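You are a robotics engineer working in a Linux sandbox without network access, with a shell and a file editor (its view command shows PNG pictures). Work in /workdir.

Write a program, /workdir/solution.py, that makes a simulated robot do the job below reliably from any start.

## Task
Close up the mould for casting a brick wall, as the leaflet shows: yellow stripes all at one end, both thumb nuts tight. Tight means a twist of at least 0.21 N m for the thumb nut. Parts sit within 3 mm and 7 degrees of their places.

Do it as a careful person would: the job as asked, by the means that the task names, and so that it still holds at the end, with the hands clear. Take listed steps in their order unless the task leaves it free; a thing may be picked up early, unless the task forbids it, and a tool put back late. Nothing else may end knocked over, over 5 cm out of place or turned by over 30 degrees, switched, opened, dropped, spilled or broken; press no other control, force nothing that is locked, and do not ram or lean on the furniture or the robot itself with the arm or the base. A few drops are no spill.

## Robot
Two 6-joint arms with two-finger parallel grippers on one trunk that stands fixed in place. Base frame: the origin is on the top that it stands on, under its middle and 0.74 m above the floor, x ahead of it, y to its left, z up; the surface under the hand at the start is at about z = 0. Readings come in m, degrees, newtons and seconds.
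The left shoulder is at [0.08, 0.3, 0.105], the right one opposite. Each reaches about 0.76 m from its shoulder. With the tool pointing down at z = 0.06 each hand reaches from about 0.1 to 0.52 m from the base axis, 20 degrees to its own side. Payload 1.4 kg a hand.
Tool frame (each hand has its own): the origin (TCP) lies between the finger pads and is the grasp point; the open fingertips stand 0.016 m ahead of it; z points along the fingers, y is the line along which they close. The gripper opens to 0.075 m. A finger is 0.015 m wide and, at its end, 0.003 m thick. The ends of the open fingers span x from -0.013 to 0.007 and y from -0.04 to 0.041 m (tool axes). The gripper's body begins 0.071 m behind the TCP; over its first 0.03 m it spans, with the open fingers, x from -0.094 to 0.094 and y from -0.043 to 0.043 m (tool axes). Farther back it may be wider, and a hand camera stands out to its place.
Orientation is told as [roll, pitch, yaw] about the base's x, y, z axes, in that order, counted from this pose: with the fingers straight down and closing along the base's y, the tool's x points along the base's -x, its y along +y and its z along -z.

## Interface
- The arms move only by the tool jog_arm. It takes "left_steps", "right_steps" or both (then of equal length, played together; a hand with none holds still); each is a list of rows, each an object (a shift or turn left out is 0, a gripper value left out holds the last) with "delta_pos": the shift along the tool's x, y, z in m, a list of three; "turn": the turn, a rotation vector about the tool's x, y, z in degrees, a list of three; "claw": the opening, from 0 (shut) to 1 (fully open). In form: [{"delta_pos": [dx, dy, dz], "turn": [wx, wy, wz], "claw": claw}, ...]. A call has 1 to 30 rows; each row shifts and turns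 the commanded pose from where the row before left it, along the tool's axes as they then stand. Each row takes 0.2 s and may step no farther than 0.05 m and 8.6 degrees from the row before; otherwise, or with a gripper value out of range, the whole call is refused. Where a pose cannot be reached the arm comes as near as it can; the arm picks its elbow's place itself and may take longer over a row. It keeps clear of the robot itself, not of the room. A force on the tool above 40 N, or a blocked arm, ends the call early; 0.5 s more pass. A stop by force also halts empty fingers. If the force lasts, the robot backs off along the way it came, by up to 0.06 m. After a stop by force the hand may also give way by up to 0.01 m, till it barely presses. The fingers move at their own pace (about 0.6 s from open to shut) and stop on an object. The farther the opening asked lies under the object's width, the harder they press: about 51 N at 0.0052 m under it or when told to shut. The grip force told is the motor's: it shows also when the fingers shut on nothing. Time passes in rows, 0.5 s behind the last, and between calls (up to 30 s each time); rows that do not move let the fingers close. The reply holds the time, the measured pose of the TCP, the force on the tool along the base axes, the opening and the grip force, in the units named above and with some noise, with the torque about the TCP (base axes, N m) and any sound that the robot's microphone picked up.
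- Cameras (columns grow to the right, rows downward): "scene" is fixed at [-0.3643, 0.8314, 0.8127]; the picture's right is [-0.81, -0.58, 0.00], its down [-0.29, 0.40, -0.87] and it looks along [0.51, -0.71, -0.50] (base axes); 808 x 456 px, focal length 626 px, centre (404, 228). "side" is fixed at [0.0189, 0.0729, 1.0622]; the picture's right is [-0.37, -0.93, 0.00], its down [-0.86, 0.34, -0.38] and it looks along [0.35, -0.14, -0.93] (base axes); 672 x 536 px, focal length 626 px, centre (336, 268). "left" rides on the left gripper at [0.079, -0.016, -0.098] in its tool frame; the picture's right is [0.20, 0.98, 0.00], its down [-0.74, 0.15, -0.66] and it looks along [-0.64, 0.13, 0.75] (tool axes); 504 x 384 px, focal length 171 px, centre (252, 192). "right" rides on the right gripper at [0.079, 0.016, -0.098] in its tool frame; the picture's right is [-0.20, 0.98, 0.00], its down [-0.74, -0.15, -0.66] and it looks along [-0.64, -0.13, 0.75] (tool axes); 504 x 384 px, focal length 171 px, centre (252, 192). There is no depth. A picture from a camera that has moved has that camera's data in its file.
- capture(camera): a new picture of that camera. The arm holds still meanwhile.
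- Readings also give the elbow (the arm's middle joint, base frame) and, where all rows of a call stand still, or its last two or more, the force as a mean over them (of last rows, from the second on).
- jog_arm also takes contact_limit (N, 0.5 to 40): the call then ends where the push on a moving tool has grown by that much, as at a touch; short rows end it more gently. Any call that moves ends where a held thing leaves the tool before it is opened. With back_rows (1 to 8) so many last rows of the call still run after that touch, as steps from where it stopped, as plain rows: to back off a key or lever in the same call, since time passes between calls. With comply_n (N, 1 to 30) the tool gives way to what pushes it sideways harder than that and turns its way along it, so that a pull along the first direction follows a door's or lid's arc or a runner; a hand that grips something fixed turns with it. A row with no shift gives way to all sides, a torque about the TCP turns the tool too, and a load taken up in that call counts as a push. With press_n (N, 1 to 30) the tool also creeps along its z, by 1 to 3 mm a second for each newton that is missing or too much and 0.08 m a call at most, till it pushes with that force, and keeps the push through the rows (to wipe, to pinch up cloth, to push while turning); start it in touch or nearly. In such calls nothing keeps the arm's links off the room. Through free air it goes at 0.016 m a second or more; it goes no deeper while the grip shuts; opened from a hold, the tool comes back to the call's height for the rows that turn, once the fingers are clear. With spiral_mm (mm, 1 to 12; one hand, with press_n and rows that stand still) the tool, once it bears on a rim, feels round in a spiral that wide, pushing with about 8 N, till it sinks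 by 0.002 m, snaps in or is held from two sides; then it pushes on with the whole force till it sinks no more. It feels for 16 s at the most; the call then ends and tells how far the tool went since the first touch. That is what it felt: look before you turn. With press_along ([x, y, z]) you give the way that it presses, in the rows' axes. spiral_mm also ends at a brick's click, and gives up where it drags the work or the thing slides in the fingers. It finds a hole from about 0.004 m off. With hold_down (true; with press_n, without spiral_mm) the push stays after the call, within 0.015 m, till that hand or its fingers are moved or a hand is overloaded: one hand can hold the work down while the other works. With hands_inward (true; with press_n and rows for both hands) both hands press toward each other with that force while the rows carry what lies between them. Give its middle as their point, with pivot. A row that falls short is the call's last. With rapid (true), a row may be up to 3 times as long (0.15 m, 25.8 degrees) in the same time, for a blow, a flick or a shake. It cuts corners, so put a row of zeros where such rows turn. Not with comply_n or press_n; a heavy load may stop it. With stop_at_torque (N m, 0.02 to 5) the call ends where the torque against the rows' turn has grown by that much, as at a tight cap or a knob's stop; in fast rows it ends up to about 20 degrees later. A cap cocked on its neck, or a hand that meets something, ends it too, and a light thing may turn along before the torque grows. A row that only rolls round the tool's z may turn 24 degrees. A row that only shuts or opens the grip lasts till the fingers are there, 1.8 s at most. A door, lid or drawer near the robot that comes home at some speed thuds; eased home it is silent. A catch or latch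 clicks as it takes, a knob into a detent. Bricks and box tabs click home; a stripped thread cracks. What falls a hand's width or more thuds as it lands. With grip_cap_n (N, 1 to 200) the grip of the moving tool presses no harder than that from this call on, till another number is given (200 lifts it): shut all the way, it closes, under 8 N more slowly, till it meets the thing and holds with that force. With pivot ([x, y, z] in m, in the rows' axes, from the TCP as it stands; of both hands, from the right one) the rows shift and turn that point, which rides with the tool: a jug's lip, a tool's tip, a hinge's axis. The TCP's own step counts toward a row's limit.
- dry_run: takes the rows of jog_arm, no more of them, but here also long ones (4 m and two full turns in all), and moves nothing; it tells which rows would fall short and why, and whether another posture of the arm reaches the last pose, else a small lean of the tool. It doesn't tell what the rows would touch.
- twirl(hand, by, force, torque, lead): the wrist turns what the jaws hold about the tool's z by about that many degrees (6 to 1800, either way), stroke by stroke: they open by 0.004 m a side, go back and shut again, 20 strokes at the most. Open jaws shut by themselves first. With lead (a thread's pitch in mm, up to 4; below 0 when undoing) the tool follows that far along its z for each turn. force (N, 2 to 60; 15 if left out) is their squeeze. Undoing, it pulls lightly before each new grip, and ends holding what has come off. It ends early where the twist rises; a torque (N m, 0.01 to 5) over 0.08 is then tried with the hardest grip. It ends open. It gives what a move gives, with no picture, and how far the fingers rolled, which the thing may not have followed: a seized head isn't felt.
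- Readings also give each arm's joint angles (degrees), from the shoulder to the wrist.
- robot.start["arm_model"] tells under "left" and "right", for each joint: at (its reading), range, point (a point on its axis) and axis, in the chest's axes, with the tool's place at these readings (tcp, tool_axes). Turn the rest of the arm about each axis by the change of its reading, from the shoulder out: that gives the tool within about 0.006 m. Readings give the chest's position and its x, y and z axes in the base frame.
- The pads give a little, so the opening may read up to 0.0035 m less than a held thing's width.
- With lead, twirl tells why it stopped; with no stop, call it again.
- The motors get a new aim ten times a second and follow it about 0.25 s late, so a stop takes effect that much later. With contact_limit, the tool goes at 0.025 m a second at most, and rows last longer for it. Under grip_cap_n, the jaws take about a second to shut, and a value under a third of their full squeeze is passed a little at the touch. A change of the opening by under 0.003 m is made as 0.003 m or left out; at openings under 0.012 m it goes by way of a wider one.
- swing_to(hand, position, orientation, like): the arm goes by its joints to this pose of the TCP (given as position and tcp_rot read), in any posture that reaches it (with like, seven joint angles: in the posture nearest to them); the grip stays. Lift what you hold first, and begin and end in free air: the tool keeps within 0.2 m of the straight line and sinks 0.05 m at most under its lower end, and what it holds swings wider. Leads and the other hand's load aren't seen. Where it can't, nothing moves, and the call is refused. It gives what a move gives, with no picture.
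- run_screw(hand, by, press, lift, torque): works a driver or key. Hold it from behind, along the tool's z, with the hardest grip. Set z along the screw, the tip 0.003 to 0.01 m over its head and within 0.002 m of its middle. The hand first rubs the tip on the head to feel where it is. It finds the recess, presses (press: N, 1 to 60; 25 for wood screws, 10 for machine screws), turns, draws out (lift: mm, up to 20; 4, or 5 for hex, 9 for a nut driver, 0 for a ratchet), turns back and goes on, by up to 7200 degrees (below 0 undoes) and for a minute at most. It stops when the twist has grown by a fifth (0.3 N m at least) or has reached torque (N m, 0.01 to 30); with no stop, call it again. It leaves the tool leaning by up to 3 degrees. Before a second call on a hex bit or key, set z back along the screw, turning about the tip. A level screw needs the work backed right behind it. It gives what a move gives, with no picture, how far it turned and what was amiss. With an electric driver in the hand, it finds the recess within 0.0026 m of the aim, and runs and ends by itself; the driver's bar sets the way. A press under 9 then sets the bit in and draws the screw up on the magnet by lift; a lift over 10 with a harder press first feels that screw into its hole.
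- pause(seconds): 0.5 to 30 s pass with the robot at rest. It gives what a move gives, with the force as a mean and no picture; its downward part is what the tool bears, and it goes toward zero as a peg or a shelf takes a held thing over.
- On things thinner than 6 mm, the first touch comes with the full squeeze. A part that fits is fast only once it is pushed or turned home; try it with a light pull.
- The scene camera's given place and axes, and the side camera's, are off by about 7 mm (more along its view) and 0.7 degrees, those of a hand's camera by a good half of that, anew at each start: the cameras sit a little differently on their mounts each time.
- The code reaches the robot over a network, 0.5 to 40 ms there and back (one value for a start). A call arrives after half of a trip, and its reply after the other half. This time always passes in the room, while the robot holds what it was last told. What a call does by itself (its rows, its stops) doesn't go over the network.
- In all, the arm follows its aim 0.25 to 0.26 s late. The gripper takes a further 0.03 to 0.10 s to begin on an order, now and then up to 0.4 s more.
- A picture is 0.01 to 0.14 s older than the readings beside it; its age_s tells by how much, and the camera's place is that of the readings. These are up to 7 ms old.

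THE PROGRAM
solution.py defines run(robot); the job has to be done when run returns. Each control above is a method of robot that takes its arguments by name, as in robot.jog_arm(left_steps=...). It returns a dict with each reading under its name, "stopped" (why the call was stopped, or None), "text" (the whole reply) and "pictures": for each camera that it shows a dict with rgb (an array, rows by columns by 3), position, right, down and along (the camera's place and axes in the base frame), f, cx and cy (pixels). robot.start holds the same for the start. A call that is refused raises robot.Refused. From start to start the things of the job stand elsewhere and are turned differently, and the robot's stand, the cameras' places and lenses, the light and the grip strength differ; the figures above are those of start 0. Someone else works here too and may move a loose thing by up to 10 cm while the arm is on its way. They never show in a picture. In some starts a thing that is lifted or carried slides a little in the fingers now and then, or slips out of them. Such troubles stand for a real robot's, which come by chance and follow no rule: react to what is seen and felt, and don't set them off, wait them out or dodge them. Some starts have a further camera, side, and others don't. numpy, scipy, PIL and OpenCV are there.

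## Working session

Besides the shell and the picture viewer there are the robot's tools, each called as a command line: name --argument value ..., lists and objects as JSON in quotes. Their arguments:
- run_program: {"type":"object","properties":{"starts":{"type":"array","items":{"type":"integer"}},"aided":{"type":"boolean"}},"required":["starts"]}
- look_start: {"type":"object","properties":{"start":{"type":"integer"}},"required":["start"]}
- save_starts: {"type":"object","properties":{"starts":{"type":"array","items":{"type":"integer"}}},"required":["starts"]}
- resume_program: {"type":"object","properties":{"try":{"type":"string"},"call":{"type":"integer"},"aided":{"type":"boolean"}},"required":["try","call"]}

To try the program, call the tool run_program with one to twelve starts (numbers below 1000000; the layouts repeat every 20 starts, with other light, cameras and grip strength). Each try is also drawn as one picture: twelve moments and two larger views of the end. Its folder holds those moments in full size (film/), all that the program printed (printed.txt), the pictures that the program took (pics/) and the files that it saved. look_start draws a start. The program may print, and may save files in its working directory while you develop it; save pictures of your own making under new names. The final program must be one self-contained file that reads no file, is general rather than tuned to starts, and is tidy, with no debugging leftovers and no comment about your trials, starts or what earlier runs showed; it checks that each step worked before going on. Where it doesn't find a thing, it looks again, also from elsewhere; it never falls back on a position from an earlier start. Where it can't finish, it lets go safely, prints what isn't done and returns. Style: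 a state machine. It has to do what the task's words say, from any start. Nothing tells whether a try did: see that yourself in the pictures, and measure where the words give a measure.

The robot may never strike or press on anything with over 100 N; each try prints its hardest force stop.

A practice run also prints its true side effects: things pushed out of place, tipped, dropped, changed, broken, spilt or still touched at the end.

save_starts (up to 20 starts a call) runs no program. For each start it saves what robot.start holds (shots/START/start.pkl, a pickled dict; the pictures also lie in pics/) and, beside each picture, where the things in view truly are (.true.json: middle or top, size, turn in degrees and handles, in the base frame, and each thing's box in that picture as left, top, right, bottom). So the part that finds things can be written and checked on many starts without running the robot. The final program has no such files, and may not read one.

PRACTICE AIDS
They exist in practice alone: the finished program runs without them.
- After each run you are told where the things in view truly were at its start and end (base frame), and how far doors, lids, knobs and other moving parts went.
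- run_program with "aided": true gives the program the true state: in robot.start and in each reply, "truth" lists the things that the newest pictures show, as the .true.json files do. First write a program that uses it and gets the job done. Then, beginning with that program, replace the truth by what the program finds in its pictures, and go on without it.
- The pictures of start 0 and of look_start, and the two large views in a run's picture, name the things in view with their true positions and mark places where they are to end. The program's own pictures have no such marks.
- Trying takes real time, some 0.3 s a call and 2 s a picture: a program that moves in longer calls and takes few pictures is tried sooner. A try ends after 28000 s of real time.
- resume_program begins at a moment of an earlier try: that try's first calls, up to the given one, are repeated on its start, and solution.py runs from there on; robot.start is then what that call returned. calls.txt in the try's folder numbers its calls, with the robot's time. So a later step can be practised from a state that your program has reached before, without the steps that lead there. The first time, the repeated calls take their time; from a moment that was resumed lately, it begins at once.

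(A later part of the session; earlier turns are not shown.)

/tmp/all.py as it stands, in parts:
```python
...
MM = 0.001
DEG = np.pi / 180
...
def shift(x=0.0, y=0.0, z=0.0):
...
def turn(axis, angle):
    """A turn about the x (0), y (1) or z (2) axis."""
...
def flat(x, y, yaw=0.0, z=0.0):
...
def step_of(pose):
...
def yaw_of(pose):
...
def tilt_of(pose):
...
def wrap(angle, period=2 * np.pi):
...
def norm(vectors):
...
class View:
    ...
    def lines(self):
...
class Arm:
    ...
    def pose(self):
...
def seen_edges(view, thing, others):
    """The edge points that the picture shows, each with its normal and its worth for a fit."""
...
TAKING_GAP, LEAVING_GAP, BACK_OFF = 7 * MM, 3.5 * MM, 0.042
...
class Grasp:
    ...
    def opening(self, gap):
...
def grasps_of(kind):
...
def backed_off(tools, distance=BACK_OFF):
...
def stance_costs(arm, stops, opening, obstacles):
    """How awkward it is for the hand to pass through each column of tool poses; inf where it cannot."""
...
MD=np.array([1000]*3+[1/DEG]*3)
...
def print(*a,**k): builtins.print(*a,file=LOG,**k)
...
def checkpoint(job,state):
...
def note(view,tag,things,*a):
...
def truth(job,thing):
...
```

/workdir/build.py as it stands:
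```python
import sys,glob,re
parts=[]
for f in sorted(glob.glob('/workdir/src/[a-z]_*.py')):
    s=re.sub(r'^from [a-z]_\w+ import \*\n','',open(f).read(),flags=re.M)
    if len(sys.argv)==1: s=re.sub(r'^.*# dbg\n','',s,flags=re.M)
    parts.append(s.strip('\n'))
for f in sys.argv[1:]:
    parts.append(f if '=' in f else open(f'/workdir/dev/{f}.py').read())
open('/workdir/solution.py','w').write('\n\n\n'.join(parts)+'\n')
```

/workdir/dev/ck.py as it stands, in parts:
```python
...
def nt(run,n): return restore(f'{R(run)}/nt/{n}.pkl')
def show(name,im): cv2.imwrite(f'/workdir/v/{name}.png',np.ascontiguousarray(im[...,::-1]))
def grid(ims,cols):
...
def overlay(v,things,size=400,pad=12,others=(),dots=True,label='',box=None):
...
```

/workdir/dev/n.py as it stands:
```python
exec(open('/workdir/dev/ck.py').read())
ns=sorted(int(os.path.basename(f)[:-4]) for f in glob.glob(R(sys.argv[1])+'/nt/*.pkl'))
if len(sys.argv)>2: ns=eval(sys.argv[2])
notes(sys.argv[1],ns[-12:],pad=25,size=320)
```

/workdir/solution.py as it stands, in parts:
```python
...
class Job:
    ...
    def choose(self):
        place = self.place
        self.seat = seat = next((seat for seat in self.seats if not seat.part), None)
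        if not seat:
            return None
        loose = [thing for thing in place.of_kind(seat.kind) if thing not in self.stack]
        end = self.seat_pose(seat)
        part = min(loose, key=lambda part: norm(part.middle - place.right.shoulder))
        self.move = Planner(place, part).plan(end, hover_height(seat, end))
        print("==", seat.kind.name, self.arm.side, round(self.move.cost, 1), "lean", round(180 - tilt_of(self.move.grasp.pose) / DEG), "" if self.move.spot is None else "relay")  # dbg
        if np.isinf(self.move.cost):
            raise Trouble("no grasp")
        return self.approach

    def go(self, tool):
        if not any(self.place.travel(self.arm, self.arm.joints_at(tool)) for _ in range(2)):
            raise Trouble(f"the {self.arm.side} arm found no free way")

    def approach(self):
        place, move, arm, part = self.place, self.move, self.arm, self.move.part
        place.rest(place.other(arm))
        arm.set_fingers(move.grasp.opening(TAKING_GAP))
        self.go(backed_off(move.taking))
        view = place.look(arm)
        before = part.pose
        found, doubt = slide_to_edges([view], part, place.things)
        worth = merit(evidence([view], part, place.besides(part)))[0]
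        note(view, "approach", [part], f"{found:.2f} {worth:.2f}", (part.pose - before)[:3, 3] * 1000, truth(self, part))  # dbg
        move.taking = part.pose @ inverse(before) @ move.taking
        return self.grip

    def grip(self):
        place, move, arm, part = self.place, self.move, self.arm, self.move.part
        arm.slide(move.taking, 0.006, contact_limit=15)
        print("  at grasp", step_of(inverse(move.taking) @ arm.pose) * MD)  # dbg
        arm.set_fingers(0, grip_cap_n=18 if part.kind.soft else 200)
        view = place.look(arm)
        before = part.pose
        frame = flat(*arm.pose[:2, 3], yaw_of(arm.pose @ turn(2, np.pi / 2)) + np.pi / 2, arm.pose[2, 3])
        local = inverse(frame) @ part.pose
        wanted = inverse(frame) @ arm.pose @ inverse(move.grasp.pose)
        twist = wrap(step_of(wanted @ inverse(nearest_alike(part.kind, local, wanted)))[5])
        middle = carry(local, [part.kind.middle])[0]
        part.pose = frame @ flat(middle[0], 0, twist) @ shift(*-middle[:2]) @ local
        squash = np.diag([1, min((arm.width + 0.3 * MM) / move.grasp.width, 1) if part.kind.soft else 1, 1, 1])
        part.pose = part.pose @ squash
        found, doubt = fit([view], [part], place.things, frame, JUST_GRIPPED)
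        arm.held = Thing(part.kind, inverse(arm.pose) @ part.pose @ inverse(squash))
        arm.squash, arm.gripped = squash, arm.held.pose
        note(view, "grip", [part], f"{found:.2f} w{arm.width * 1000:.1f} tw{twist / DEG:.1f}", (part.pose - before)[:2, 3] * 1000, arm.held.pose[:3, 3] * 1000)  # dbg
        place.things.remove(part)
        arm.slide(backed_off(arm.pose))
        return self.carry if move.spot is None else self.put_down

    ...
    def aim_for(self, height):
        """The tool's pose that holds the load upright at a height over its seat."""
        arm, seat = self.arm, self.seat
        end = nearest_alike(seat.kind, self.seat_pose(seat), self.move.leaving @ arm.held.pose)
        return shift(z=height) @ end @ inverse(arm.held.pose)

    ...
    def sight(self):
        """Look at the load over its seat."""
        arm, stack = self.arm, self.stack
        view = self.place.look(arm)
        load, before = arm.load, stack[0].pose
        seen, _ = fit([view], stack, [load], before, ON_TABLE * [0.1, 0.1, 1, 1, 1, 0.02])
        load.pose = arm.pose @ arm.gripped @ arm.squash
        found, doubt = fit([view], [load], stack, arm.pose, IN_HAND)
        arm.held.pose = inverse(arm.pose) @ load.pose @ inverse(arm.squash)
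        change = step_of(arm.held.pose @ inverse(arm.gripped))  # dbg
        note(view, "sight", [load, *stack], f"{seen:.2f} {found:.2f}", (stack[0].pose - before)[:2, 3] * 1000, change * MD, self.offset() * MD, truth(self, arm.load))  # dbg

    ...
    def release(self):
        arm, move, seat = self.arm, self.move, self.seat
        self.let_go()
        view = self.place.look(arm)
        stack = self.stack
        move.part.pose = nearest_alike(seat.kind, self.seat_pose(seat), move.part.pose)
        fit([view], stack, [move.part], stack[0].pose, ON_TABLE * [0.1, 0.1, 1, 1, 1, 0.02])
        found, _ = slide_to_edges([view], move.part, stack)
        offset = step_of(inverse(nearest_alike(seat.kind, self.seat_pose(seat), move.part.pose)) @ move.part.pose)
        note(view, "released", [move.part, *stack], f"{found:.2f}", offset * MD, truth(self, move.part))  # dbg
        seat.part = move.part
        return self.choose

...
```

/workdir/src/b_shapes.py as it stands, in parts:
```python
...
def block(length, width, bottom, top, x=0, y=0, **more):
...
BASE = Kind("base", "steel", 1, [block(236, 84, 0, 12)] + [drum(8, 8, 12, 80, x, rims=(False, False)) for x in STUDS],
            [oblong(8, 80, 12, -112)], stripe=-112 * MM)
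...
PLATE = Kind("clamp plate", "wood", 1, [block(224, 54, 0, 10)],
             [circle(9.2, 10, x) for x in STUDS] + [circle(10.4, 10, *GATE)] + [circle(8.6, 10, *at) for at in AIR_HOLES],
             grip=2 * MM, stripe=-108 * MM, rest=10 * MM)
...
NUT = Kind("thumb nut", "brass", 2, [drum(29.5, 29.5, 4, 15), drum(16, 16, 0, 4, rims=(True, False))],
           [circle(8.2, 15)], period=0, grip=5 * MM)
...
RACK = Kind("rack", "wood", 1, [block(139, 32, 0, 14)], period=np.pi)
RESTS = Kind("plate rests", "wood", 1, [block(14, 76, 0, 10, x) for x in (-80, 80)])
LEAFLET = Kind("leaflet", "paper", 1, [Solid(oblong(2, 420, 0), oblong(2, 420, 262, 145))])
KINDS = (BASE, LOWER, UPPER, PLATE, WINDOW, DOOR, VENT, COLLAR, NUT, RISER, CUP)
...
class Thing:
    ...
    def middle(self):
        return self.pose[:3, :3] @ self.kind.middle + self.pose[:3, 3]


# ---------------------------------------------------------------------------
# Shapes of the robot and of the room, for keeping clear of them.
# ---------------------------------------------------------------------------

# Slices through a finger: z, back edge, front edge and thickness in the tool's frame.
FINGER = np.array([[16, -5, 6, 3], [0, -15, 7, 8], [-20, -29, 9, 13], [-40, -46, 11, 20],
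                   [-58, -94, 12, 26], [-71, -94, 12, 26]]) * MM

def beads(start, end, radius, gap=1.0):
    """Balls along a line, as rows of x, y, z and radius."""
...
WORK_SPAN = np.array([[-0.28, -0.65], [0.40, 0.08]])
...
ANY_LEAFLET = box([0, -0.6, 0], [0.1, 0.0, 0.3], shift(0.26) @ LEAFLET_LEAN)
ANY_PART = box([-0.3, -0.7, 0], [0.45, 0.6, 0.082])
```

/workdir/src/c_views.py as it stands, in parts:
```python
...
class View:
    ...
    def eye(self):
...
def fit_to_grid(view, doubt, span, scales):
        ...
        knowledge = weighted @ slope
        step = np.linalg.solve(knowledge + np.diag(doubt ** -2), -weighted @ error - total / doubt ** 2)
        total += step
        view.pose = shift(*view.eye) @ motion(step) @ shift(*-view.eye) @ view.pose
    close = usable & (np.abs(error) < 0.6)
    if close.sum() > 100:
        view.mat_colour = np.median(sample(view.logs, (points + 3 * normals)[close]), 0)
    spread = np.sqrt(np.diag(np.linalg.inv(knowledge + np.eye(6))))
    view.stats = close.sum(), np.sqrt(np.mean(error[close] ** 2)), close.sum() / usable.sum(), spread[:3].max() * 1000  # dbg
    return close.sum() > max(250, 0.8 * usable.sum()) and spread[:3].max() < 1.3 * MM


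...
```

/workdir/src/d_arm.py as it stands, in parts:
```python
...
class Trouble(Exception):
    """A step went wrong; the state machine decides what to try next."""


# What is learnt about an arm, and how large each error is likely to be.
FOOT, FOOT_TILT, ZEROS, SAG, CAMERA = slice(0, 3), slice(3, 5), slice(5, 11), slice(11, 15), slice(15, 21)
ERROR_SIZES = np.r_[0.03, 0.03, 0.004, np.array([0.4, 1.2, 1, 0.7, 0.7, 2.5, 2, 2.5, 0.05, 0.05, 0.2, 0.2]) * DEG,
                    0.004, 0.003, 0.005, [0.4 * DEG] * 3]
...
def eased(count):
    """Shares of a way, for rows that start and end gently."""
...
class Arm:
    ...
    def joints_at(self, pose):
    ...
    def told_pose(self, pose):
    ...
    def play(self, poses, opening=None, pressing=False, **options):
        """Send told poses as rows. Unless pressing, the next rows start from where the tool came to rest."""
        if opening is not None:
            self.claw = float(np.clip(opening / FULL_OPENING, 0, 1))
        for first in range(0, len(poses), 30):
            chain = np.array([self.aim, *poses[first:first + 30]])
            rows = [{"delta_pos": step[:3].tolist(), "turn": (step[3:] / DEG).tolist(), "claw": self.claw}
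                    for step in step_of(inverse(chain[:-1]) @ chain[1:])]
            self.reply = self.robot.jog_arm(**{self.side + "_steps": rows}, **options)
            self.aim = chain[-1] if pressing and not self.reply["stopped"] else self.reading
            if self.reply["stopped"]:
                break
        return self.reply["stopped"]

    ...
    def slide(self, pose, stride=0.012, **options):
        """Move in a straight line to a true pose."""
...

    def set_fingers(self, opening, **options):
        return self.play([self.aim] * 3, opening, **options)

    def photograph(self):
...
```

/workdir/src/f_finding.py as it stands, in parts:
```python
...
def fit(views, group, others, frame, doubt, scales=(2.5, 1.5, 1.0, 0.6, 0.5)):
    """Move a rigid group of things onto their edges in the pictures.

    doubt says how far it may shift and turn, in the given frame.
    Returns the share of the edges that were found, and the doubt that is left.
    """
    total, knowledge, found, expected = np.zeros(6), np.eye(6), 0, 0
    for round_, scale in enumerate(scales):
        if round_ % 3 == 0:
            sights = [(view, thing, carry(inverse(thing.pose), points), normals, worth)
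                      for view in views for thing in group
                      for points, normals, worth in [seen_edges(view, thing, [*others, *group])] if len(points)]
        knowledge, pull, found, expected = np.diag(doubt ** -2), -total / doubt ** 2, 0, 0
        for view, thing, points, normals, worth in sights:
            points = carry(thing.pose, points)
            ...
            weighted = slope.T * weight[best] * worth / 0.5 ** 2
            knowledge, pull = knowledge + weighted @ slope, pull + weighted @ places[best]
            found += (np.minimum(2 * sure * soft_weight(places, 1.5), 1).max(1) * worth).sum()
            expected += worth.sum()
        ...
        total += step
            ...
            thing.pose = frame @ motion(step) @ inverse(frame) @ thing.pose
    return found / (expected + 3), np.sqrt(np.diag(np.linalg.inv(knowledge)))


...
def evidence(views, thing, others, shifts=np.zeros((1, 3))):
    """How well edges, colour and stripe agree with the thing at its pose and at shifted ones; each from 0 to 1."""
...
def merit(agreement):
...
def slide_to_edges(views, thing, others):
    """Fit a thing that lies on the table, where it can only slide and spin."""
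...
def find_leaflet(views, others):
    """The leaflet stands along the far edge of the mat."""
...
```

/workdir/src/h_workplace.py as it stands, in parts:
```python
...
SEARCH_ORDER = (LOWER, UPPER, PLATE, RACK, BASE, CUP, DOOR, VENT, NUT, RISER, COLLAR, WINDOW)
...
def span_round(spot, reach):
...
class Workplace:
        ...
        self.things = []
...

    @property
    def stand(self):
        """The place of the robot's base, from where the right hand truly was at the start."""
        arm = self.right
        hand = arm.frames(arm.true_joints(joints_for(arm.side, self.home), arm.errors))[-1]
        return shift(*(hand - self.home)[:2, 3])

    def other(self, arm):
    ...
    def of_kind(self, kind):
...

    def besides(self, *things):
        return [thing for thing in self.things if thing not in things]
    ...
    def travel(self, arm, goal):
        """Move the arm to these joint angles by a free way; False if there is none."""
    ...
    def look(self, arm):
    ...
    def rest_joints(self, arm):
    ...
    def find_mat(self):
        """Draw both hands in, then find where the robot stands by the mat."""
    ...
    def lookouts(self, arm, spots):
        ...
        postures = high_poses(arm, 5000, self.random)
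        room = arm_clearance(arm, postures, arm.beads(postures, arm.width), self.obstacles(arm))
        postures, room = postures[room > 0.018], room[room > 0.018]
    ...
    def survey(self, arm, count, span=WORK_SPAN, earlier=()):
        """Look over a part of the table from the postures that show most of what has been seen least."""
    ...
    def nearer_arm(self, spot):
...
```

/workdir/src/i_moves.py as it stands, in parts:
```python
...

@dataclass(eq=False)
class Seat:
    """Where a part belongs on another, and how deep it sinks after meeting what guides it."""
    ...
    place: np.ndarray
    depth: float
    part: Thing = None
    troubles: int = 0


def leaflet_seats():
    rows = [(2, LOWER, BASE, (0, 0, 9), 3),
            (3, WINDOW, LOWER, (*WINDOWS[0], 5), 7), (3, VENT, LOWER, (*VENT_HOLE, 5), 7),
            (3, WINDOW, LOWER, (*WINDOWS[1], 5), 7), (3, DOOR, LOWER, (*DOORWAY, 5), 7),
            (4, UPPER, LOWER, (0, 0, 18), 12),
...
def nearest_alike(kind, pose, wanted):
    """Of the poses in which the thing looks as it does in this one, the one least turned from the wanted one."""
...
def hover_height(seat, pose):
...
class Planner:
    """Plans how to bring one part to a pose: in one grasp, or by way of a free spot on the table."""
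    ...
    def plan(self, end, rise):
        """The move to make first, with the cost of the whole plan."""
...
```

```bash
cd /workdir && sed -i 's|s/\\b0\\.0\\b/0/g; s/\\b0\\././g|s/\\b0\\.0\\b/0/g|; s|s/-0\\.0/0/g; ||' dev/lg.sh; cat dev/lg.sh; W=400 bash dev/lg.sh 020; grep '^\[' runs/020*/log.txt; python3 dev/n.py 020
```

```text
#!/bin/bash
# usage: lg.sh run [grep pattern]
for d in /workdir/runs/$1*; do echo "## $(basename $d)"; grep -v '^\[[0-9]* [0-9]*s\]\|^    \|^  File' $d/log.txt | sed 's/  */ /g; s/\[ /[/g; s/\b0\.0\b/0/g' | grep -E "${2:-.}" | cut -c1-${W:-170}; done
## 020_start101
 399 back 563 z70.1 [1.1 -0.5 14.6] -98 [0.4 0.4 0.9] -0.02 0.02 0.00 [([0.308, -0.109, 0.04], -85.0, 0), ([0.3, -0.013, 0.078], 57.0, 0.07)]
 shut 0.0292 [-0.2 -0.5 -0.2] 0.00 0.00 -0.02
 403 fwd 572 z69.5 [0 -1.0 17.6] 98 [1.3 1.0 1.4] 0.02 -0.10 0.04 [([0.308, -0.109, 0.04], -85.0, 0), ([0.3, -0.013, 0.077], -153.0, 0.07)]
 406 back 577 z69.5 [-0.7 1.0 16.3] -98 [0.7 2.2 1.1] -0.01 -0.02 -0.03 [([0.308, -0.109, 0.04], -85.0, 0), ([0.3, -0.013, 0.077], -153.0, 0.07)]
 shut 0.029 [-0.3 -0.3 -0.1] 0.01 -0.05 0.01
 410 fwd 587 z68.8 [-0.3 -0.4 17.1] 98 [0.5 -0.5 1.6] 0.05 -0.07 0.02 [([0.308, -0.109, 0.04], -85.0, 0), ([0.3, -0.013, 0.076], 0, 0.069)]
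 413 back 591 z68.9 [2.0 2.7 18.1] -98 [0.9 1.2 0.8] -0.02 0.01 -0.04 [([0.308, -0.109, 0.04], -85.0, 0), ([0.3, -0.013, 0.076], 0, 0.069)]
 shut 0.0274 [-0.1 -0.4 -0.2] -0.04 0.01 -0.01
 417 fwd 601 z68.0 [-0 -0.6 16.9] 98 [0.1 1.3 0.3] 0.06 -0.11 0.05 [([0.308, -0.109, 0.04], -85.0, 0), ([0.3, -0.013, 0.076], 147.0, 0.068)]
 420 back 606 z68.0 [-0.2 -1.3 16.4] -98 [1.5 1.3 0.5] 0.00 0.02 -0.02 [([0.308, -0.109, 0.04], -85.0, 0), ([0.3, -0.013, 0.076], 147.0, 0.068)]
 shut 0.029 [-0.3 -0.9 -0] 0.16 -0.12 0.07
 424 fwd 615 z67.3 [-0.5 -0.2 17.4] 98 [1.1 0.4 2.1] 0.04 -0.08 0.05 [([0.308, -0.109, 0.04], -85.0, 0), ([0.3, -0.013, 0.075], -63.0, 0.067)]
 427 back 620 z67.3 [1.7 2.2 15.8] -98 [0.5 2.2 1.1] 0.00 -0.01 0.02 [([0.308, -0.109, 0.04], -85.0, 0), ([0.3, -0.013, 0.075], -63.0, 0.067)]
 shut 0.029 [-0.4 -0.2 0.1] -0.01 -0.03 -0.04
 431 fwd 629 z66.7 [-0.1 -0.5 17.1] 98 [2.0 2.1 0.6] -0.13 0.07 0.02 [([0.308, -0.109, 0.04], -85.0, 0), ([0.299, -0.013, 0.074], 89.0, 0.067)]
 434 back 634 z66.5 [-0.6 -0.4 15.9] -98 [0.9 -0.5 0.6] 0.02 0.02 -0.02 [([0.308, -0.109, 0.04], -85.0, 0), ([0.3, -0.013, 0.074], 89.0, 0.067)]
 shut 0.0274 [-0.4 -0.4 0] -0.01 -0.02 -0.03
 438 fwd 644 z65.9 [-0.3 -0.5 17.2] 98 [-0.2 0.9 2.5] 0.03 -0.18 0.05 [([0.308, -0.109, 0.04], -85.0, 0), ([0.3, -0.013, 0.074], -123.0, 0.066)]
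 441 back 648 z65.8 [0.5 1.6 16.2] -98 [0.9 1.5 0.9] -0.01 0.00 0.00 [([0.308, -0.109, 0.04], -85.0, 0), ([0.3, -0.013, 0.074], -123.0, 0.066)]
 shut 0.029 [-0 0.1 0.7] 0.00 -0.01 0.01
 445 fwd 658 z65.1 [0.1 -0.8 17.0] 98 [-0.1 -0.7 0.9] 0.12 -0.15 0.03 [([0.308, -0.109, 0.04], -85.0, 0), ([0.3, -0.013, 0.073], 27.0, 0.065)]
 448 back 662 z65.0 [0.7 0.1 16.3] -99 [0.9 1.8 0.9] -0.01 -0.05 0.01 [([0.308, -0.109, 0.04], -85.0, 0), ([0.3, -0.013, 0.073], 27.0, 0.065)]
 shut 0.029 [0.4 0.5 0.3] -0.06 0.07 -0.01
 452 fwd 673 z64.4 [0.3 -1.7 16.4] 98 [0 -1.3 0.3] 0.15 -0.09 -0.05 [([0.308, -0.109, 0.04], -85.0, 0), ([0.3, -0.013, 0.072], -176.0, 0.065)]
 455 back 677 z64.3 [-0.2 2.1 17.1] -98 [0.3 0.3 0.8] -0.01 -0.02 -0.04 [([0.308, -0.109, 0.04], -85.0, 0), ([0.3, -0.013, 0.072], -176.0, 0.065)]
 shut 0.0283 [0.2 0.1 -0.2] 0.03 -0.06 0.02
 459 fwd 687 z63.7 [1.0 -2.5 17.5] 98 [2.3 0.4 3.7] 0.06 0.12 0.07 [([0.308, -0.109, 0.04], -85.0, 0), ([0.299, -0.013, 0.071], -32.0, 0.064)]
 462 back 692 z63.5 [-0.9 1.6 16.1] -98 [0.6 2.0 0.7] -0.03 0.01 0.00 [([0.308, -0.109, 0.04], -85.0, 0), ([0.299, -0.013, 0.071], -32.0, 0.064)]
 shut 0.0292 [-0.4 -0.3 -0.2] 0.07 -0.14 0.03
 466 fwd 701 z63.0 [0.7 -1.2 17.2] 98 [-0.2 -1.0 0] 0.07 -0.09 0.00 [([0.308, -0.109, 0.04], -85.0, 0), ([0.3, -0.013, 0.071], 118.0, 0.063)]
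 469 back 706 z62.8 [0.2 1.1 17.2] -98 [0.9 1.0 0] 0.03 0.00 -0.03 [([0.308, -0.109, 0.04], -85.0, 0), ([0.3, -0.013, 0.071], 118.0, 0.063)]
 shut 0.0288 [0.2 0.6 0.1] -0.12 0.06 -0.04
 473 fwd 715 z62.3 [1.4 -2.7 17.3] 98 [0.7 -1.6 3.4] 0.16 -0.11 0.07 [([0.308, -0.109, 0.04], -85.0, 0), ([0.3, -0.013, 0.07], -79.0, 0.062)]
 476 back 720 z62.1 [-0.8 2.9 14.9] -98 [0.5 1.3 0.7] -0.03 0.00 0.00 [([0.308, -0.109, 0.04], -85.0, 0), ([0.3, -0.013, 0.07], -80.0, 0.062)]
 shut 0.029 [0.2 0.2 0.1] -0.08 0.05 0.03
 480 fwd 732 z61.7 [1.7 -3.1 16.5] 97 [2.1 -0.6 3.3] 0.11 -0.05 0.11 [([0.308, -0.109, 0.04], -85.0, 0), ([0.3, -0.013, 0.069], 103.0, 0.062)]
 483 back 736 z60.9 [-0.1 1.5 17.7] -98 [1.2 1.9 0] -0.01 0.04 -0.05 [([0.308, -0.109, 0.04], -85.0, 0), ([0.3, -0.013, 0.069], 103.0, 0.062)]
 shut 0.0292 [0.2 0.2 0.2] 0.03 0.05 0.05
 [stop] 486 jog_arm stopped in row 18 (right hand): the held thing left the tool; the commanded pose is now the measured one
 487 fwd 746 z61.2 [21.6 8.3 15.5] 20 [0.6 -0.7 0.4] 0.01 0.01 0.02 [([0.308, -0.109, 0.04], -85.0, 0), ([0.299, -0.013, 0.069], 65.0, 0.062)]
END 487 calls 746.4 s; real 425
[487 746s] choose
```

```bash
cd /workdir && cat > dev/t_a.py <<'E'
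exec(open('/workdir/dev/ck.py').read())
ims=[]
for n in (330,334):
    v,tag,T=nt('017_start106',n); print(v.stats,v.pose[:3,3],len(v.lines[0]),[len(seen_edges(v,t,T)[0]) for t in T])
    ims.append(overlay(v,T,size=640,box=[0,0,504,384]))
show('a',grid(ims,2))
E
python3 dev/t_a.py
```

```text
(np.int64(1123), np.float64(0.15297634362986143), np.float64(0.9964507542147294), np.float64(0.23226184829191185)) [ 0.05 -0.39  0.20] 1219 [241, 44, 0, 0, 0, 0, 0, 0]
(np.int64(1199), np.float64(0.14097522135858356), np.float64(0.997504159733777), np.float64(0.19043504426540003)) [ 0.05 -0.40  0.20] 1280 [240, 43, 0, 0, 0, 0, 0, 0]
```

View /workdir/v/a.png

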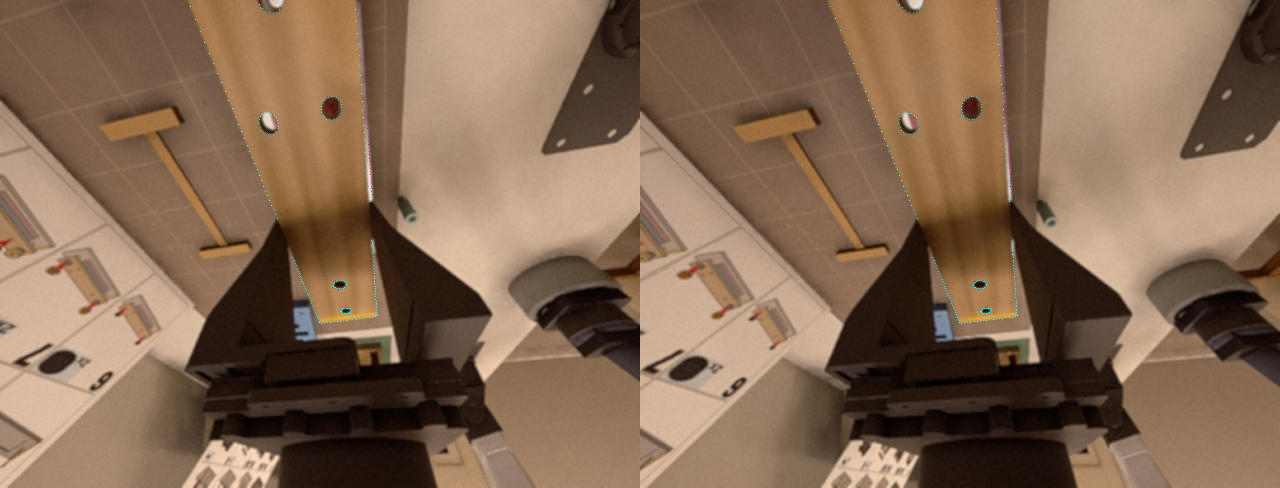

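```bash
cd /workdir && python3 - <<'E'
import re
def sub(f,a,b,n=1):
    s=open(f).read(); assert s.count(a)>=1,(f,a); open(f,'w').write(s.replace(a,b) if n==0 else s.replace(a,b,n))
sub('src/b_shapes.py','[block(14, 76, 0, 10, x) for x in (-80, 80)])','[block(14, 76, 0, 10, x) for x in (-80, 80)] + [block(146, 8, 0, 4)])')
sub('src/b_shapes.py','''        return self.pose[:3, :3] @ self.kind.middle + self.pose[:3, 3]
''','''        return self.pose[:3, :3] @ self.kind.middle + self.pose[:3, 3]


@dataclass(eq=False)
class Hold(Thing):
    """A thing in the tool's frame: as last seen, as it was gripped, and how the fingers squash it."""
    gripped: np.ndarray
    squash: np.ndarray
    width: float
''')
sub('src/c_views.py','''    view.stats = close.sum(), np.sqrt(np.mean(error[close] ** 2)), close.sum() / usable.sum(), spread[:3].max() * 1000  # dbg\n''','')
sub('src/d_arm.py','''    """A step went wrong; the state machine decides what to try next."""
''','''    """A step went wrong; the state machine decides what to try next."""


class Dropped(Trouble):
    """The load has left the fingers."""
''')
sub('src/d_arm.py','''            if self.reply["stopped"]:
                break
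''','''            if self.held and self.width < self.held.width - 4 * MM:
                raise Dropped(f"the {self.held.kind.name} slipped out of the {self.side} hand")
            if self.reply["stopped"]:
                break
''')
sub('src/d_arm.py','''    def set_fingers(self, opening, **options):
        return self.play([self.aim] * 3, opening, **options)
''','''    def set_fingers(self, opening, **options):
        return self.play([self.aim] * 3, opening, **options)
''')
sub('src/d_arm.py','''    @property
    def joints(self):''','''    @property
    def torque(self):
        return np.array(self.reply[self.side + "_wrist_torque"])

    @property
    def joints(self):''')
sub('src/f_finding.py','''    Returns the share of the edges that were found, and the doubt that is left.
''','''    Returns the share of the edges that were found, and how much edge should have shown.
''')
sub('src/f_finding.py','return found / (expected + 3), np.sqrt(np.diag(np.linalg.inv(knowledge)))','return found / (expected + 3), expected')
sub('src/f_finding.py','total, knowledge, found, expected = np.zeros(6), np.eye(6), 0, 0','total, found, expected = np.zeros(6), 0, 0')
sub('src/h_workplace.py','arm.beads(postures, arm.width), self.obstacles(arm))','arm.beads(postures, arm.width, arm.held), self.obstacles(arm))')
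sub('src/h_workplace.py','''    def besides(self, *things):''','''    def missing(self):
        return [kind for kind in SEARCH_ORDER if len(self.of_kind(kind)) < kind.count]

    def besides(self, *things):''')
sub('src/i_moves.py','''    depth: float
    part: Thing = None
    troubles: int = 0
''','''    depth: float
    part: Thing = None
    troubles: int = 0

    @property
    def thread(self):
        """How much of that depth has to be screwed."""
        return THREAD if self.kind is NUT else 0.0
''')
sub('src/i_moves.py','''@dataclass(eq=False)
class Seat:''','''THREAD, PITCH = 7 * MM, 1.25 * MM


@dataclass(eq=False)
class Seat:''')
s=open('src/i_moves.py').read()
s+='''

NUT_OPENING = 0.046


@dataclass
class Stroke:
    """How a hand turns a nut: its pose in the nut's frame at the start, and how far it can turn from there."""
    arm: Arm
    start: np.ndarray
    sweep: float


def longest_stroke(place, nut):
    """The stroke that turns a nut farthest with an upright hand, or None."""
    gap, best, stroke = 5 * DEG, 0, None
    turns = turn(2, -np.arange(0, 4 * np.pi, gap))
    for arm in place.arms:
        obstacles = place.obstacles(arm, [nut], place.rest_joints(place.other(arm)))
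        for grasp in (grasp for grasp in grasps_of(NUT) if grasp.cost < 2):
            hands = turns @ shift(z=-3 * MM) @ grasp.pose
            able = stance_costs(arm, np.array([nut.pose @ hands, backed_off(nut.pose @ hands)]), NUT_OPENING, obstacles) < 2.5
            edges = np.flatnonzero(np.diff(np.r_[0, able, 0])).reshape(-1, 2)
            for first, after in edges:
                sweep = min((after - first - 1) * gap, 230 * DEG)
                if sweep / (1 + 3 * grasp.cost) > best:
                    best, stroke = sweep / (1 + 3 * grasp.cost), Stroke(arm, hands[first], sweep)
    return stroke
'''
open('src/i_moves.py','w').write(s)
E
cat > src/j_job.py <<'E'
from i_moves import *


# ---------------------------------------------------------------------------
# The job as a state machine: each state does one thing and returns the next.
# ---------------------------------------------------------------------------

JUST_GRIPPED = np.r_[2 * MM, 0.5 * MM, 0.01 * MM, 1e-4, 1e-4, 0.5 * DEG]
IN_HAND = np.r_[0.4 * MM, 0.3 * MM, 0.3 * MM, 0.2 * DEG, 0.3 * DEG, 0.2 * DEG]
NUDGED = np.r_[MM, MM, 1e-5, 1e-4, 1e-4, 0.35 * DEG]
ON_STUD = np.r_[0.2 * MM, 0.2 * MM, MM, 1e-4, 1e-4, 1e-4]
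SOFT_GRIP, FULL_GRIP = 18, 200
TIGHT = 0.3
MOST_TROUBLES = 8


class Job:
    def __init__(self, robot):
        self.robot = robot
        self.place = Workplace(robot)
        self.seats = leaflet_seats()
        self.seat, self.arm = self.seats[0], self.place.right
        self.move = self.stroke = self.last_seen = None
        self.turning = None

    @property
    def stack(self):
        return self.place.of_kind(BASE) + [seat.part for seat in self.seats if seat.part]

    @property
    def loose(self):
        return [thing for thing in self.place.besides(*self.stack) if thing.kind in KINDS]

    def seat_pose(self, seat):
        return self.place.of_kind(seat.on)[0].pose @ seat.place

    def offset(self, thing, seat=None):
        """Where a thing is in its seat's frame."""
        return step_of(inverse(nearest_alike(thing.kind, self.seat_pose(seat or self.seat), thing.pose)) @ thing.pose)

    def go(self, tool):
        if not any(self.place.travel(self.arm, self.arm.joints_at(tool)) for _ in range(2)):
            raise Trouble(f"the {self.arm.side} arm found no free way")

    def lose(self, *things):
        self.place.things = self.place.besides(*things)
        self.last_seen = things[0].middle

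    def see_stack(self, view, others):
        """Follow small shifts of what has been built so far."""
        stack = self.stack
        found, expected = fit([view], stack, others, stack[0].pose, NUDGED)
        if expected > 60 and found < 0.5:
            raise Trouble("the mould is not where it was")
        return found

    # Finding out where things are.

    def calibrate(self):
        place = self.place
        place.find_mat()
        place.calibrate(place.right, 16)
        place.calibrate(place.left, 11)
        return self.identify

    def identify(self):
        place, views = self.place, list(self.place.views)
        leaflet = find_leaflet(views, [])
        if leaflet:
            place.things.append(leaflet)
            place.unknown.remove(ANY_LEAFLET)
        for kind in SEARCH_ORDER:
            place.identify(kind, views)
        place.things += [Thing(RESTS, shift(z=-PLATE.rest) @ plate.pose) for plate in place.of_kind(PLATE)]
        place.unknown.remove(ANY_PART)
        print("missing", [kind.name for kind in place.missing()])  # dbg
        return self.choose

    def search(self):
        """Look for what is missing: round where it was last seen, then all over the table."""
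        place = self.place
        rounds = [(arm, 10, WORK_SPAN) for arm in place.arms[::-1]]
        if self.last_seen is not None:
            rounds[:0] = [(place.nearer_arm(self.last_seen), count, span_round(self.last_seen, reach))
                          for count, reach in ((5, 0.12), (7, 0.24))]
        self.last_seen = None
        for arm, count, span in rounds:
            views = place.survey(arm, count, span)
            for kind in place.missing():
                place.identify(kind, views, span)
            print("  searched", span.ravel() * 1000, [kind.name for kind in place.missing()])  # dbg
            if not set(place.missing()) & set(KINDS):
                return self.choose
        if self.seat.kind in place.missing():
            raise Trouble(f"the {self.seat.kind.name} was not found")
        return self.choose

    def choose(self):
        """Decide on the next part in the leaflet's order, and on how to bring it."""
        empty = [seat for seat in self.seats if not seat.part]
        if self.turning is None and all(seat.step > 7 for seat in empty):
            self.turning = [(seat, task) for task in (self.run_down.__name__, self.tighten.__name__, self.tighten.__name__)
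                            for seat in self.seats if seat.kind is NUT]
        if self.turning:
            return self.reach_nut
        if not empty:
            return self.inspect
        self.seat = empty[0]
        if self.last_seen is not None or {BASE, self.seat.kind} & set(self.place.missing()):
            return self.search
        for seat in (seat for seat in empty if seat.step == empty[0].step):
            end = self.seat_pose(seat)
            for part in sorted(self.loose, key=lambda part: norm(part.middle - self.place.right.shoulder)):
                if part.kind is seat.kind:
                    self.move = Planner(self.place, part).plan(end, hover_height(seat, end))
                    print("==", seat.kind.name, self.move.arm.side, round(self.move.cost, 1), "lean", round(180 - tilt_of(self.move.grasp.pose) / DEG), "" if self.move.spot is None else "relay")  # dbg
                    if np.isfinite(self.move.cost):
                        self.seat, self.arm = seat, self.move.arm
                        return self.approach
        raise Trouble(f"no hand can bring the {self.seat.kind.name}")

    # Taking a part.

    def approach(self):
        """Bring the open hand over the part, and see that it and its neighbours are still there."""
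        place, move, arm, part = self.place, self.move, self.arm, self.move.part
        place.rest(place.other(arm))
        arm.set_fingers(move.grasp.opening(TAKING_GAP))
        self.go(backed_off(move.taking))
        view = place.look(arm)
        before, gone = part.pose, []
        for thing in self.loose:
            if norm(thing.middle - part.middle) < 0.12 + thing.kind.radius:
                trial = Thing(thing.kind, thing.pose)
                found, expected = slide_to_edges([view], trial, place.besides(thing))
                if thing is part:
                    part.pose = trial.pose
                    note(view, "approach", [part], f"{found:.2f} {merit(evidence([view], part, place.besides(part)))[0]:.2f}", (part.pose - before)[:3, 3] * 1000, truth(self, part))  # dbg
                if found < (0.7 if thing.kind.radius > 0.05 else 0.45) if thing is part else found < 0.3 and expected > 25:
                    print("  gone", thing.kind.name, round(found, 2), round(expected), truth(self, thing))  # dbg
                    gone.append(thing)
        if gone:
            self.lose(*gone)
            raise Trouble(f"the {gone[0].kind.name} is not where it was")
        move.taking = part.pose @ inverse(before) @ move.taking
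        return self.grip

    def grip(self):
        place, move, arm, part = self.place, self.move, self.arm, self.move.part
        for _ in range(2):
            touched = arm.slide(move.taking, 0.006, contact_limit=12)
            miss = norm((arm.pose - move.taking)[:3, 3])
            if touched or miss < 2.5 * MM:
                break
        print("  at grasp", step_of(inverse(move.taking) @ arm.pose) * MD, arm.force)  # dbg
        if miss < 4.5 * MM:
            arm.set_fingers(0, grip_cap_n=SOFT_GRIP if part.kind.soft else FULL_GRIP)
        if miss >= 4.5 * MM or not -4.5 * MM < arm.width - move.grasp.width < 2 * MM:
            self.lose(part)
            arm.set_fingers(move.grasp.opening(TAKING_GAP))
            raise Trouble(f"the fingers missed the {part.kind.name}")
        return self.lift

    def lift(self):
        """See how the part sits between the pads, then raise it."""
        place, move, arm, part = self.place, self.move, self.arm, self.move.part
        view = place.look(arm)
        before = part.pose  # dbg
        frame = flat(*arm.pose[:2, 3], yaw_of(arm.pose @ turn(2, np.pi / 2)) + np.pi / 2, arm.pose[2, 3])
        local = inverse(frame) @ part.pose
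        wanted = inverse(frame) @ arm.pose @ inverse(move.grasp.pose)
        twist = wrap(step_of(wanted @ inverse(nearest_alike(part.kind, local, wanted)))[5])
        middle = carry(local, [part.kind.middle])[0]
        squash = np.diag([1, min((arm.width + 0.3 * MM) / move.grasp.width, 1) if part.kind.soft else 1, 1, 1])
        part.pose = frame @ flat(middle[0], 0, twist) @ shift(*-middle[:2]) @ local @ squash
        found, _ = fit([view], [part], place.things, frame, JUST_GRIPPED)
        gripped = inverse(arm.pose) @ part.pose @ inverse(squash)
        arm.held = Hold(part.kind, gripped, gripped, squash, arm.width)
        note(view, "grip", [part], f"{found:.2f} w{arm.width * 1000:.1f} tw{twist / DEG:.1f}", (part.pose - before)[:2, 3] * 1000, arm.held.pose[:3, 3] * 1000)  # dbg
        place.things.remove(part)
        arm.slide(backed_off(arm.pose))
        return self.carry if move.spot is None else self.put_down

    # Bringing it to its seat.

    def aim_for(self, height):
        """The tool's pose that holds the load upright at a height over its seat."""
        arm, seat = self.arm, self.seat
        end = nearest_alike(seat.kind, self.seat_pose(seat), self.move.leaving @ arm.held.pose)
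        return shift(z=height) @ end @ inverse(arm.held.pose)

    def see_load(self, view):
        arm, held = self.arm, self.arm.held
        load = Thing(held.kind, arm.pose @ held.gripped @ held.squash)
        found, _ = fit([view], [load], self.place.things, arm.pose, IN_HAND)
        held.pose = inverse(arm.pose) @ load.pose @ inverse(held.squash)
        return found

    def sight(self):
        """Look at the load over its seat."""
        arm = self.arm
        view = self.place.look(arm)
        before = self.stack[0].pose  # dbg
        found = self.see_load(view)
        seen = self.see_stack(view, [arm.load])
        change = step_of(arm.held.pose @ inverse(arm.held.gripped))  # dbg
        note(view, "sight", [arm.load, *self.stack], f"{seen:.2f} {found:.2f}", (self.stack[0].pose - before)[:2, 3] * 1000, change * MD, self.offset(arm.load) * MD, truth(self, arm.load))  # dbg

    def carry(self):
        self.go(self.aim_for(hover_height(self.seat, self.seat_pose(self.seat))))
        return self.align

    def align(self):
        arm, seat = self.arm, self.seat
        self.sight()
        for _ in range(2):
            arm.slide(self.aim_for(seat.depth + 3 * MM), 0.004)
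            self.sight()
            offset = self.offset(arm.load)
            if norm(offset[:2]) + abs(offset[5]) * seat.kind.size[0] / 2 < 0.7 * MM:
                break
        return self.engage

    def engage(self):
        """Lower the load into the mouth of its guide, feeling for it if it bears on the rim."""
        arm, seat = self.arm, self.seat
        arm.slide(self.aim_for(seat.depth - 4 * MM), 0.002, pressing=True)
        print("  first", self.offset(arm.load) * MD, arm.force)  # dbg
        if self.offset(arm.load)[2] > seat.depth - 1.5 * MM:
            arm.play([arm.aim] * 3, press_n=5, spiral_mm=4, press_along=list(-arm.pose[2, :3]))
            print("  spiral", self.offset(arm.load) * MD, arm.force)  # dbg
        if self.offset(arm.load)[2] > seat.depth - 1.5 * MM:
            self.sight()  # dbg
            raise Trouble(f"the {seat.kind.name} did not go in")
        return self.sink

    def sink(self):
        arm, seat = self.arm, self.seat
        for _ in range(8):
            before = self.offset(arm.load)[2]
            if before < seat.thread + 0.5 * MM:
                break
            arm.slide(self.aim_for(max(before - 6 * MM, seat.thread - 1.5 * MM)), 0.002, pressing=True)
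            print("  down", self.offset(arm.load) * MD, arm.force)  # dbg
            if before - self.offset(arm.load)[2] < 2 * MM:
                break
        self.sight()  # dbg
        return self.release

    def let_go(self, pose):
        arm, part = self.arm, self.move.part
        arm.slide(arm.pose)
        arm.held, part.pose = None, pose
        arm.set_fingers(self.move.grasp.opening(LEAVING_GAP))
        arm.slide(backed_off(arm.pose), 0.008)
        self.place.things.append(part)

    def release(self):
        arm, part, seat = self.arm, self.move.part, self.seat
        self.let_go(nearest_alike(seat.kind, self.seat_pose(seat) @ shift(z=seat.thread), arm.load.pose))
        view = self.place.look(arm)
        self.see_stack(view, [part])
        part.pose = nearest_alike(seat.kind, self.seat_pose(seat) @ shift(z=seat.thread), part.pose)
        found, _ = fit([view], [part], self.stack, part.pose, NUDGED)
        note(view, "released", [part, *self.stack], f"{found:.2f}", self.offset(part) * MD, truth(self, part))  # dbg
        if found < 0.4 or norm(self.offset(part)[:2]) > 2.5 * MM:
            self.lose(part)
            raise Trouble(f"the {seat.kind.name} does not sit in its place")
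        seat.part = part
        return self.choose

    def put_down(self):
        """Set the load down on the table, to take it afresh."""
        arm, move = self.arm, self.move
        rest = nearest_alike(move.part.kind, move.spot, move.leaving @ arm.held.pose)
        self.go(backed_off(rest @ inverse(arm.held.pose)))
        self.see_load(self.place.look(arm))
        for height in (6 * MM, -1.5 * MM):
            arm.slide(shift(z=height) @ rest @ inverse(arm.held.pose), 0.004)
        self.let_go(shift(*(arm.load.pose - rest)[:2, 3]) @ rest)
        return self.choose

    # Turning the thumb nuts.

    def see_nut(self):
        """How far the nut is above its seat."""
        seat, nut = self.seat, self.seat.part
        view = self.place.look(self.arm)
        stack = self.stack
        seen = self.see_stack(view, [])
        nut.pose = self.seat_pose(seat) @ shift(z=self.offset(nut)[2])
        found, _ = fit([view], [nut], stack, nut.pose, ON_STUD)
        note(view, "nut", [nut, *stack], f"{seen:.2f} {found:.2f}", self.offset(nut)[:3] * 1000, truth(self, nut))  # dbg
        if found < 0.5:
            raise Trouble("the thumb nut is not on its stud")
        return self.offset(nut)[2]

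    def hand_at_nut(self, angle):
        return self.seat.part.pose @ turn(2, -angle) @ self.stroke.start

    def reach_nut(self):
        place = self.place
        self.seat, task = self.turning[0]
        self.seat.part.pose = self.seat_pose(self.seat) @ shift(z=self.offset(self.seat.part)[2])
        self.stroke = longest_stroke(place, self.seat.part)
        if not self.stroke:
            raise Trouble("no hand can turn the thumb nut")
        self.arm = arm = self.stroke.arm
        print("==", task, arm.side, round(self.stroke.sweep / DEG), "lean", round(180 - tilt_of(self.stroke.start) / DEG))  # dbg
        place.rest(place.other(arm))
        arm.set_fingers(NUT_OPENING)
        self.go(backed_off(self.hand_at_nut(0)))
        self.see_nut()
        arm.slide(self.hand_at_nut(0), 0.008)
        return getattr(self, task)

    def turn_nut(self, angle, pace):
        """One stroke, which ends early at the tight twist. Returns how far the hand turned and whether it did."""
        arm = self.arm
        arm.slide(self.hand_at_nut(0), 0.005)
        arm.set_fingers(0, grip_cap_n=FULL_GRIP)
        if not 0.025 < arm.width < 0.032:
            raise Trouble("the fingers missed the thumb nut")
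        start, slack = arm.pose, arm.torque[2]
        angles = angle * eased(int(angle / pace) + 2)
        poses = shift(z=-PITCH * angles / (2 * np.pi)) @ self.hand_at_nut(angles)
        stopped = arm.play(arm.told_pose(poses), rapid=pace > 8 * DEG, stop_at_torque=TIGHT)
        turned = wrap(yaw_of(start) - yaw_of(arm.pose) - angle / 2) + angle / 2
        print("  turn", round(angle / DEG), round(turned / DEG), f"twist {arm.torque[2] - slack:.2f}", (arm.pose - self.hand_at_nut(turned))[:3, 3] * 1000, arm.force)  # dbg
        arm.set_fingers(NUT_OPENING)
        return turned, bool(stopped)

    def turn_back(self, angle):
        arm = self.arm
        arm.play(arm.told_pose(self.hand_at_nut(angle * (1 - eased(int(angle / (20 * DEG)) + 2)))), rapid=True)

    def leave_nut(self):
        self.arm.slide(backed_off(self.arm.pose), 0.008)
        self.turning.pop(0)
        return self.choose

    def run_down(self):
        """Screw the nut down to just over its collar, so that it does not tip the plate."""
        for _ in range(int(3 * THREAD / PITCH * np.pi / self.stroke.sweep) + 3):
            angle = (self.see_nut() - 0.5 * MM) / PITCH * 2 * np.pi
            if angle < 60 * DEG:
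                return self.leave_nut
            turned, stopped = self.turn_nut(min(angle, self.stroke.sweep), 14 * DEG)
            if stopped:
                return self.leave_nut
            self.turn_back(turned)
        raise Trouble("the thumb nut does not go down")

    def tighten(self):
        for _ in range(int(3 * np.pi / self.stroke.sweep) + 2):
            self.see_nut()
            turned, stopped = self.turn_nut(self.stroke.sweep, 4 * DEG)
            if stopped:
                return self.leave_nut
            self.turn_back(turned)
        raise Trouble("the thumb nut does not get tight")

    # Ending, and going on after a trouble.

    def inspect(self):
        return self.park

    def park(self):
        for arm in self.place.arms:
            self.place.rest(arm)

    def recover(self):
        """Get the hand clear; a load is tried again."""
        arm = self.arm
        if arm.held:
            arm.slide(shift(z=8 * MM) @ arm.pose, 0.003)
            return self.align
        arm.slide(backed_off(arm.pose), 0.008)
        return self.choose

    def work(self, state):
        while state:
            checkpoint(self, state)  # dbg
            try:
                state = state()
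            except Trouble as trouble:
                print(f"Trouble: {trouble}.")
                if isinstance(trouble, Dropped):
                    self.lose(self.arm.load)
                    self.arm.held = None
                self.seat.troubles += 1
                state = self.recover if self.seat.troubles < 4 else None


def run(robot):
    job = Job(robot)
    job.work(job.calibrate)
E
python3 - <<'E'
import re
s=open('/workdir/src/b_shapes.py').read()
s=s.replace('''@dataclass
class Obstacle:''','''@dataclass(eq=False)
class Obstacle:''')
open('/workdir/src/b_shapes.py','w').write(s)
E
grep '^\[' runs/017_start101/log.txt | tail -8
cat > dev/x_old.py <<'E'
def START(j):
    j.arm=j.move.arm; j.turning=None; j.last_seen=None
    j.work(j.choose)
E
python3 build.py wrap x_old 'RESUME=("017_start101",367)'
```

```text
[357 498s] insert
[363 506s] release
[367 510s] choose
[367 510s] approach
[370 516s] grip
[374 522s] carry
[375 525s] align
[380 528s] insert
```

resume_program --try "017_start101" --call 367 --aided true

```text
start 101: the program ran to its end; ended at 744 s after 176 calls; force stops 0; side effects: none; picture: runs/021_start101/film.png
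truly, at the start (base frame, m): mould clamp base middle [0.308, -0.109, 0.04], turned -85.0 degrees; lower mould half middle [0.264, 0.063, 0.009], turned 177.0 degrees; window core middle [0.124, -0.094, 0.013], turned -8.0 degrees; door core middle [0.089, 0.099, 0.013], turned 150.0 degrees; window core middle [0.271, 0.216, 0.013], turned -81.0 degrees; round vent core middle [0.308, 0.144, 0.013], turned -50.0 degrees; upper mould half middle [0.457, 0.1, 0.008], turned -68.0 degrees; plywood clamp plate middle [0.43, -0.125, 0.015], turned -90.0 degrees; pressure collar middle [0.205, -0.066, 0.005], turned 132.0 degrees; pressure collar middle [0.138, -0.216, 0.005], turned 129.0 degrees; pouring cup middle [0.495, -0.036, 0.018], turned 127.0 degrees; air riser middle [0.475, -0.363, 0.019], turned 119.0 degrees; air riser middle [0.368, -0.338, 0.019], turned 135.0 degrees; thumb nut middle [0.31, -0.275, 0.008], turned 89.0 degrees; thumb nut middle [0.293, -0.417, 0.008], turned -100.0 degrees; slate roof middle [0.43, 0.335, 0.026], turned -90.0 degrees
truly, at the end (base frame, m): mould clamp base middle [0.308, -0.109, 0.04], turned -84.0 degrees; lower mould half middle [0.308, -0.109, 0.018], turned -84.0 degrees; window core middle [0.308, -0.073, 0.026], turned -84.0 degrees; door core middle [0.304, -0.101, 0.026], turned -84.0 degrees; window core middle [0.313, -0.128, 0.026], turned -84.0 degrees; round vent core middle [0.318, -0.151, 0.026], turned 127.0 degrees; upper mould half middle [0.307, -0.108, 0.035], turned -84.0 degrees; plywood clamp plate middle [0.308, -0.108, 0.051], turned -84.0 degrees; pressure collar middle [0.317, -0.204, 0.066], turned 90.0 degrees; pressure collar middle [0.299, -0.013, 0.057], turned 86.0 degrees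; pouring cup middle [0.495, -0.036, 0.018], turned 127.0 degrees; air riser middle [0.368, -0.338, 0.019], turned 135.0 degrees; thumb nut middle [0.299, -0.013, 0.07], turned -164.0 degrees; thumb nut middle [0.317, -0.204, 0.078], turned 154.0 degrees; grooved timber post middle [0.26, 0.325, 0.041], turned -90.0 degrees; grooved timber post middle [0.26, 0.373, 0.041], turned -90.0 degrees
```

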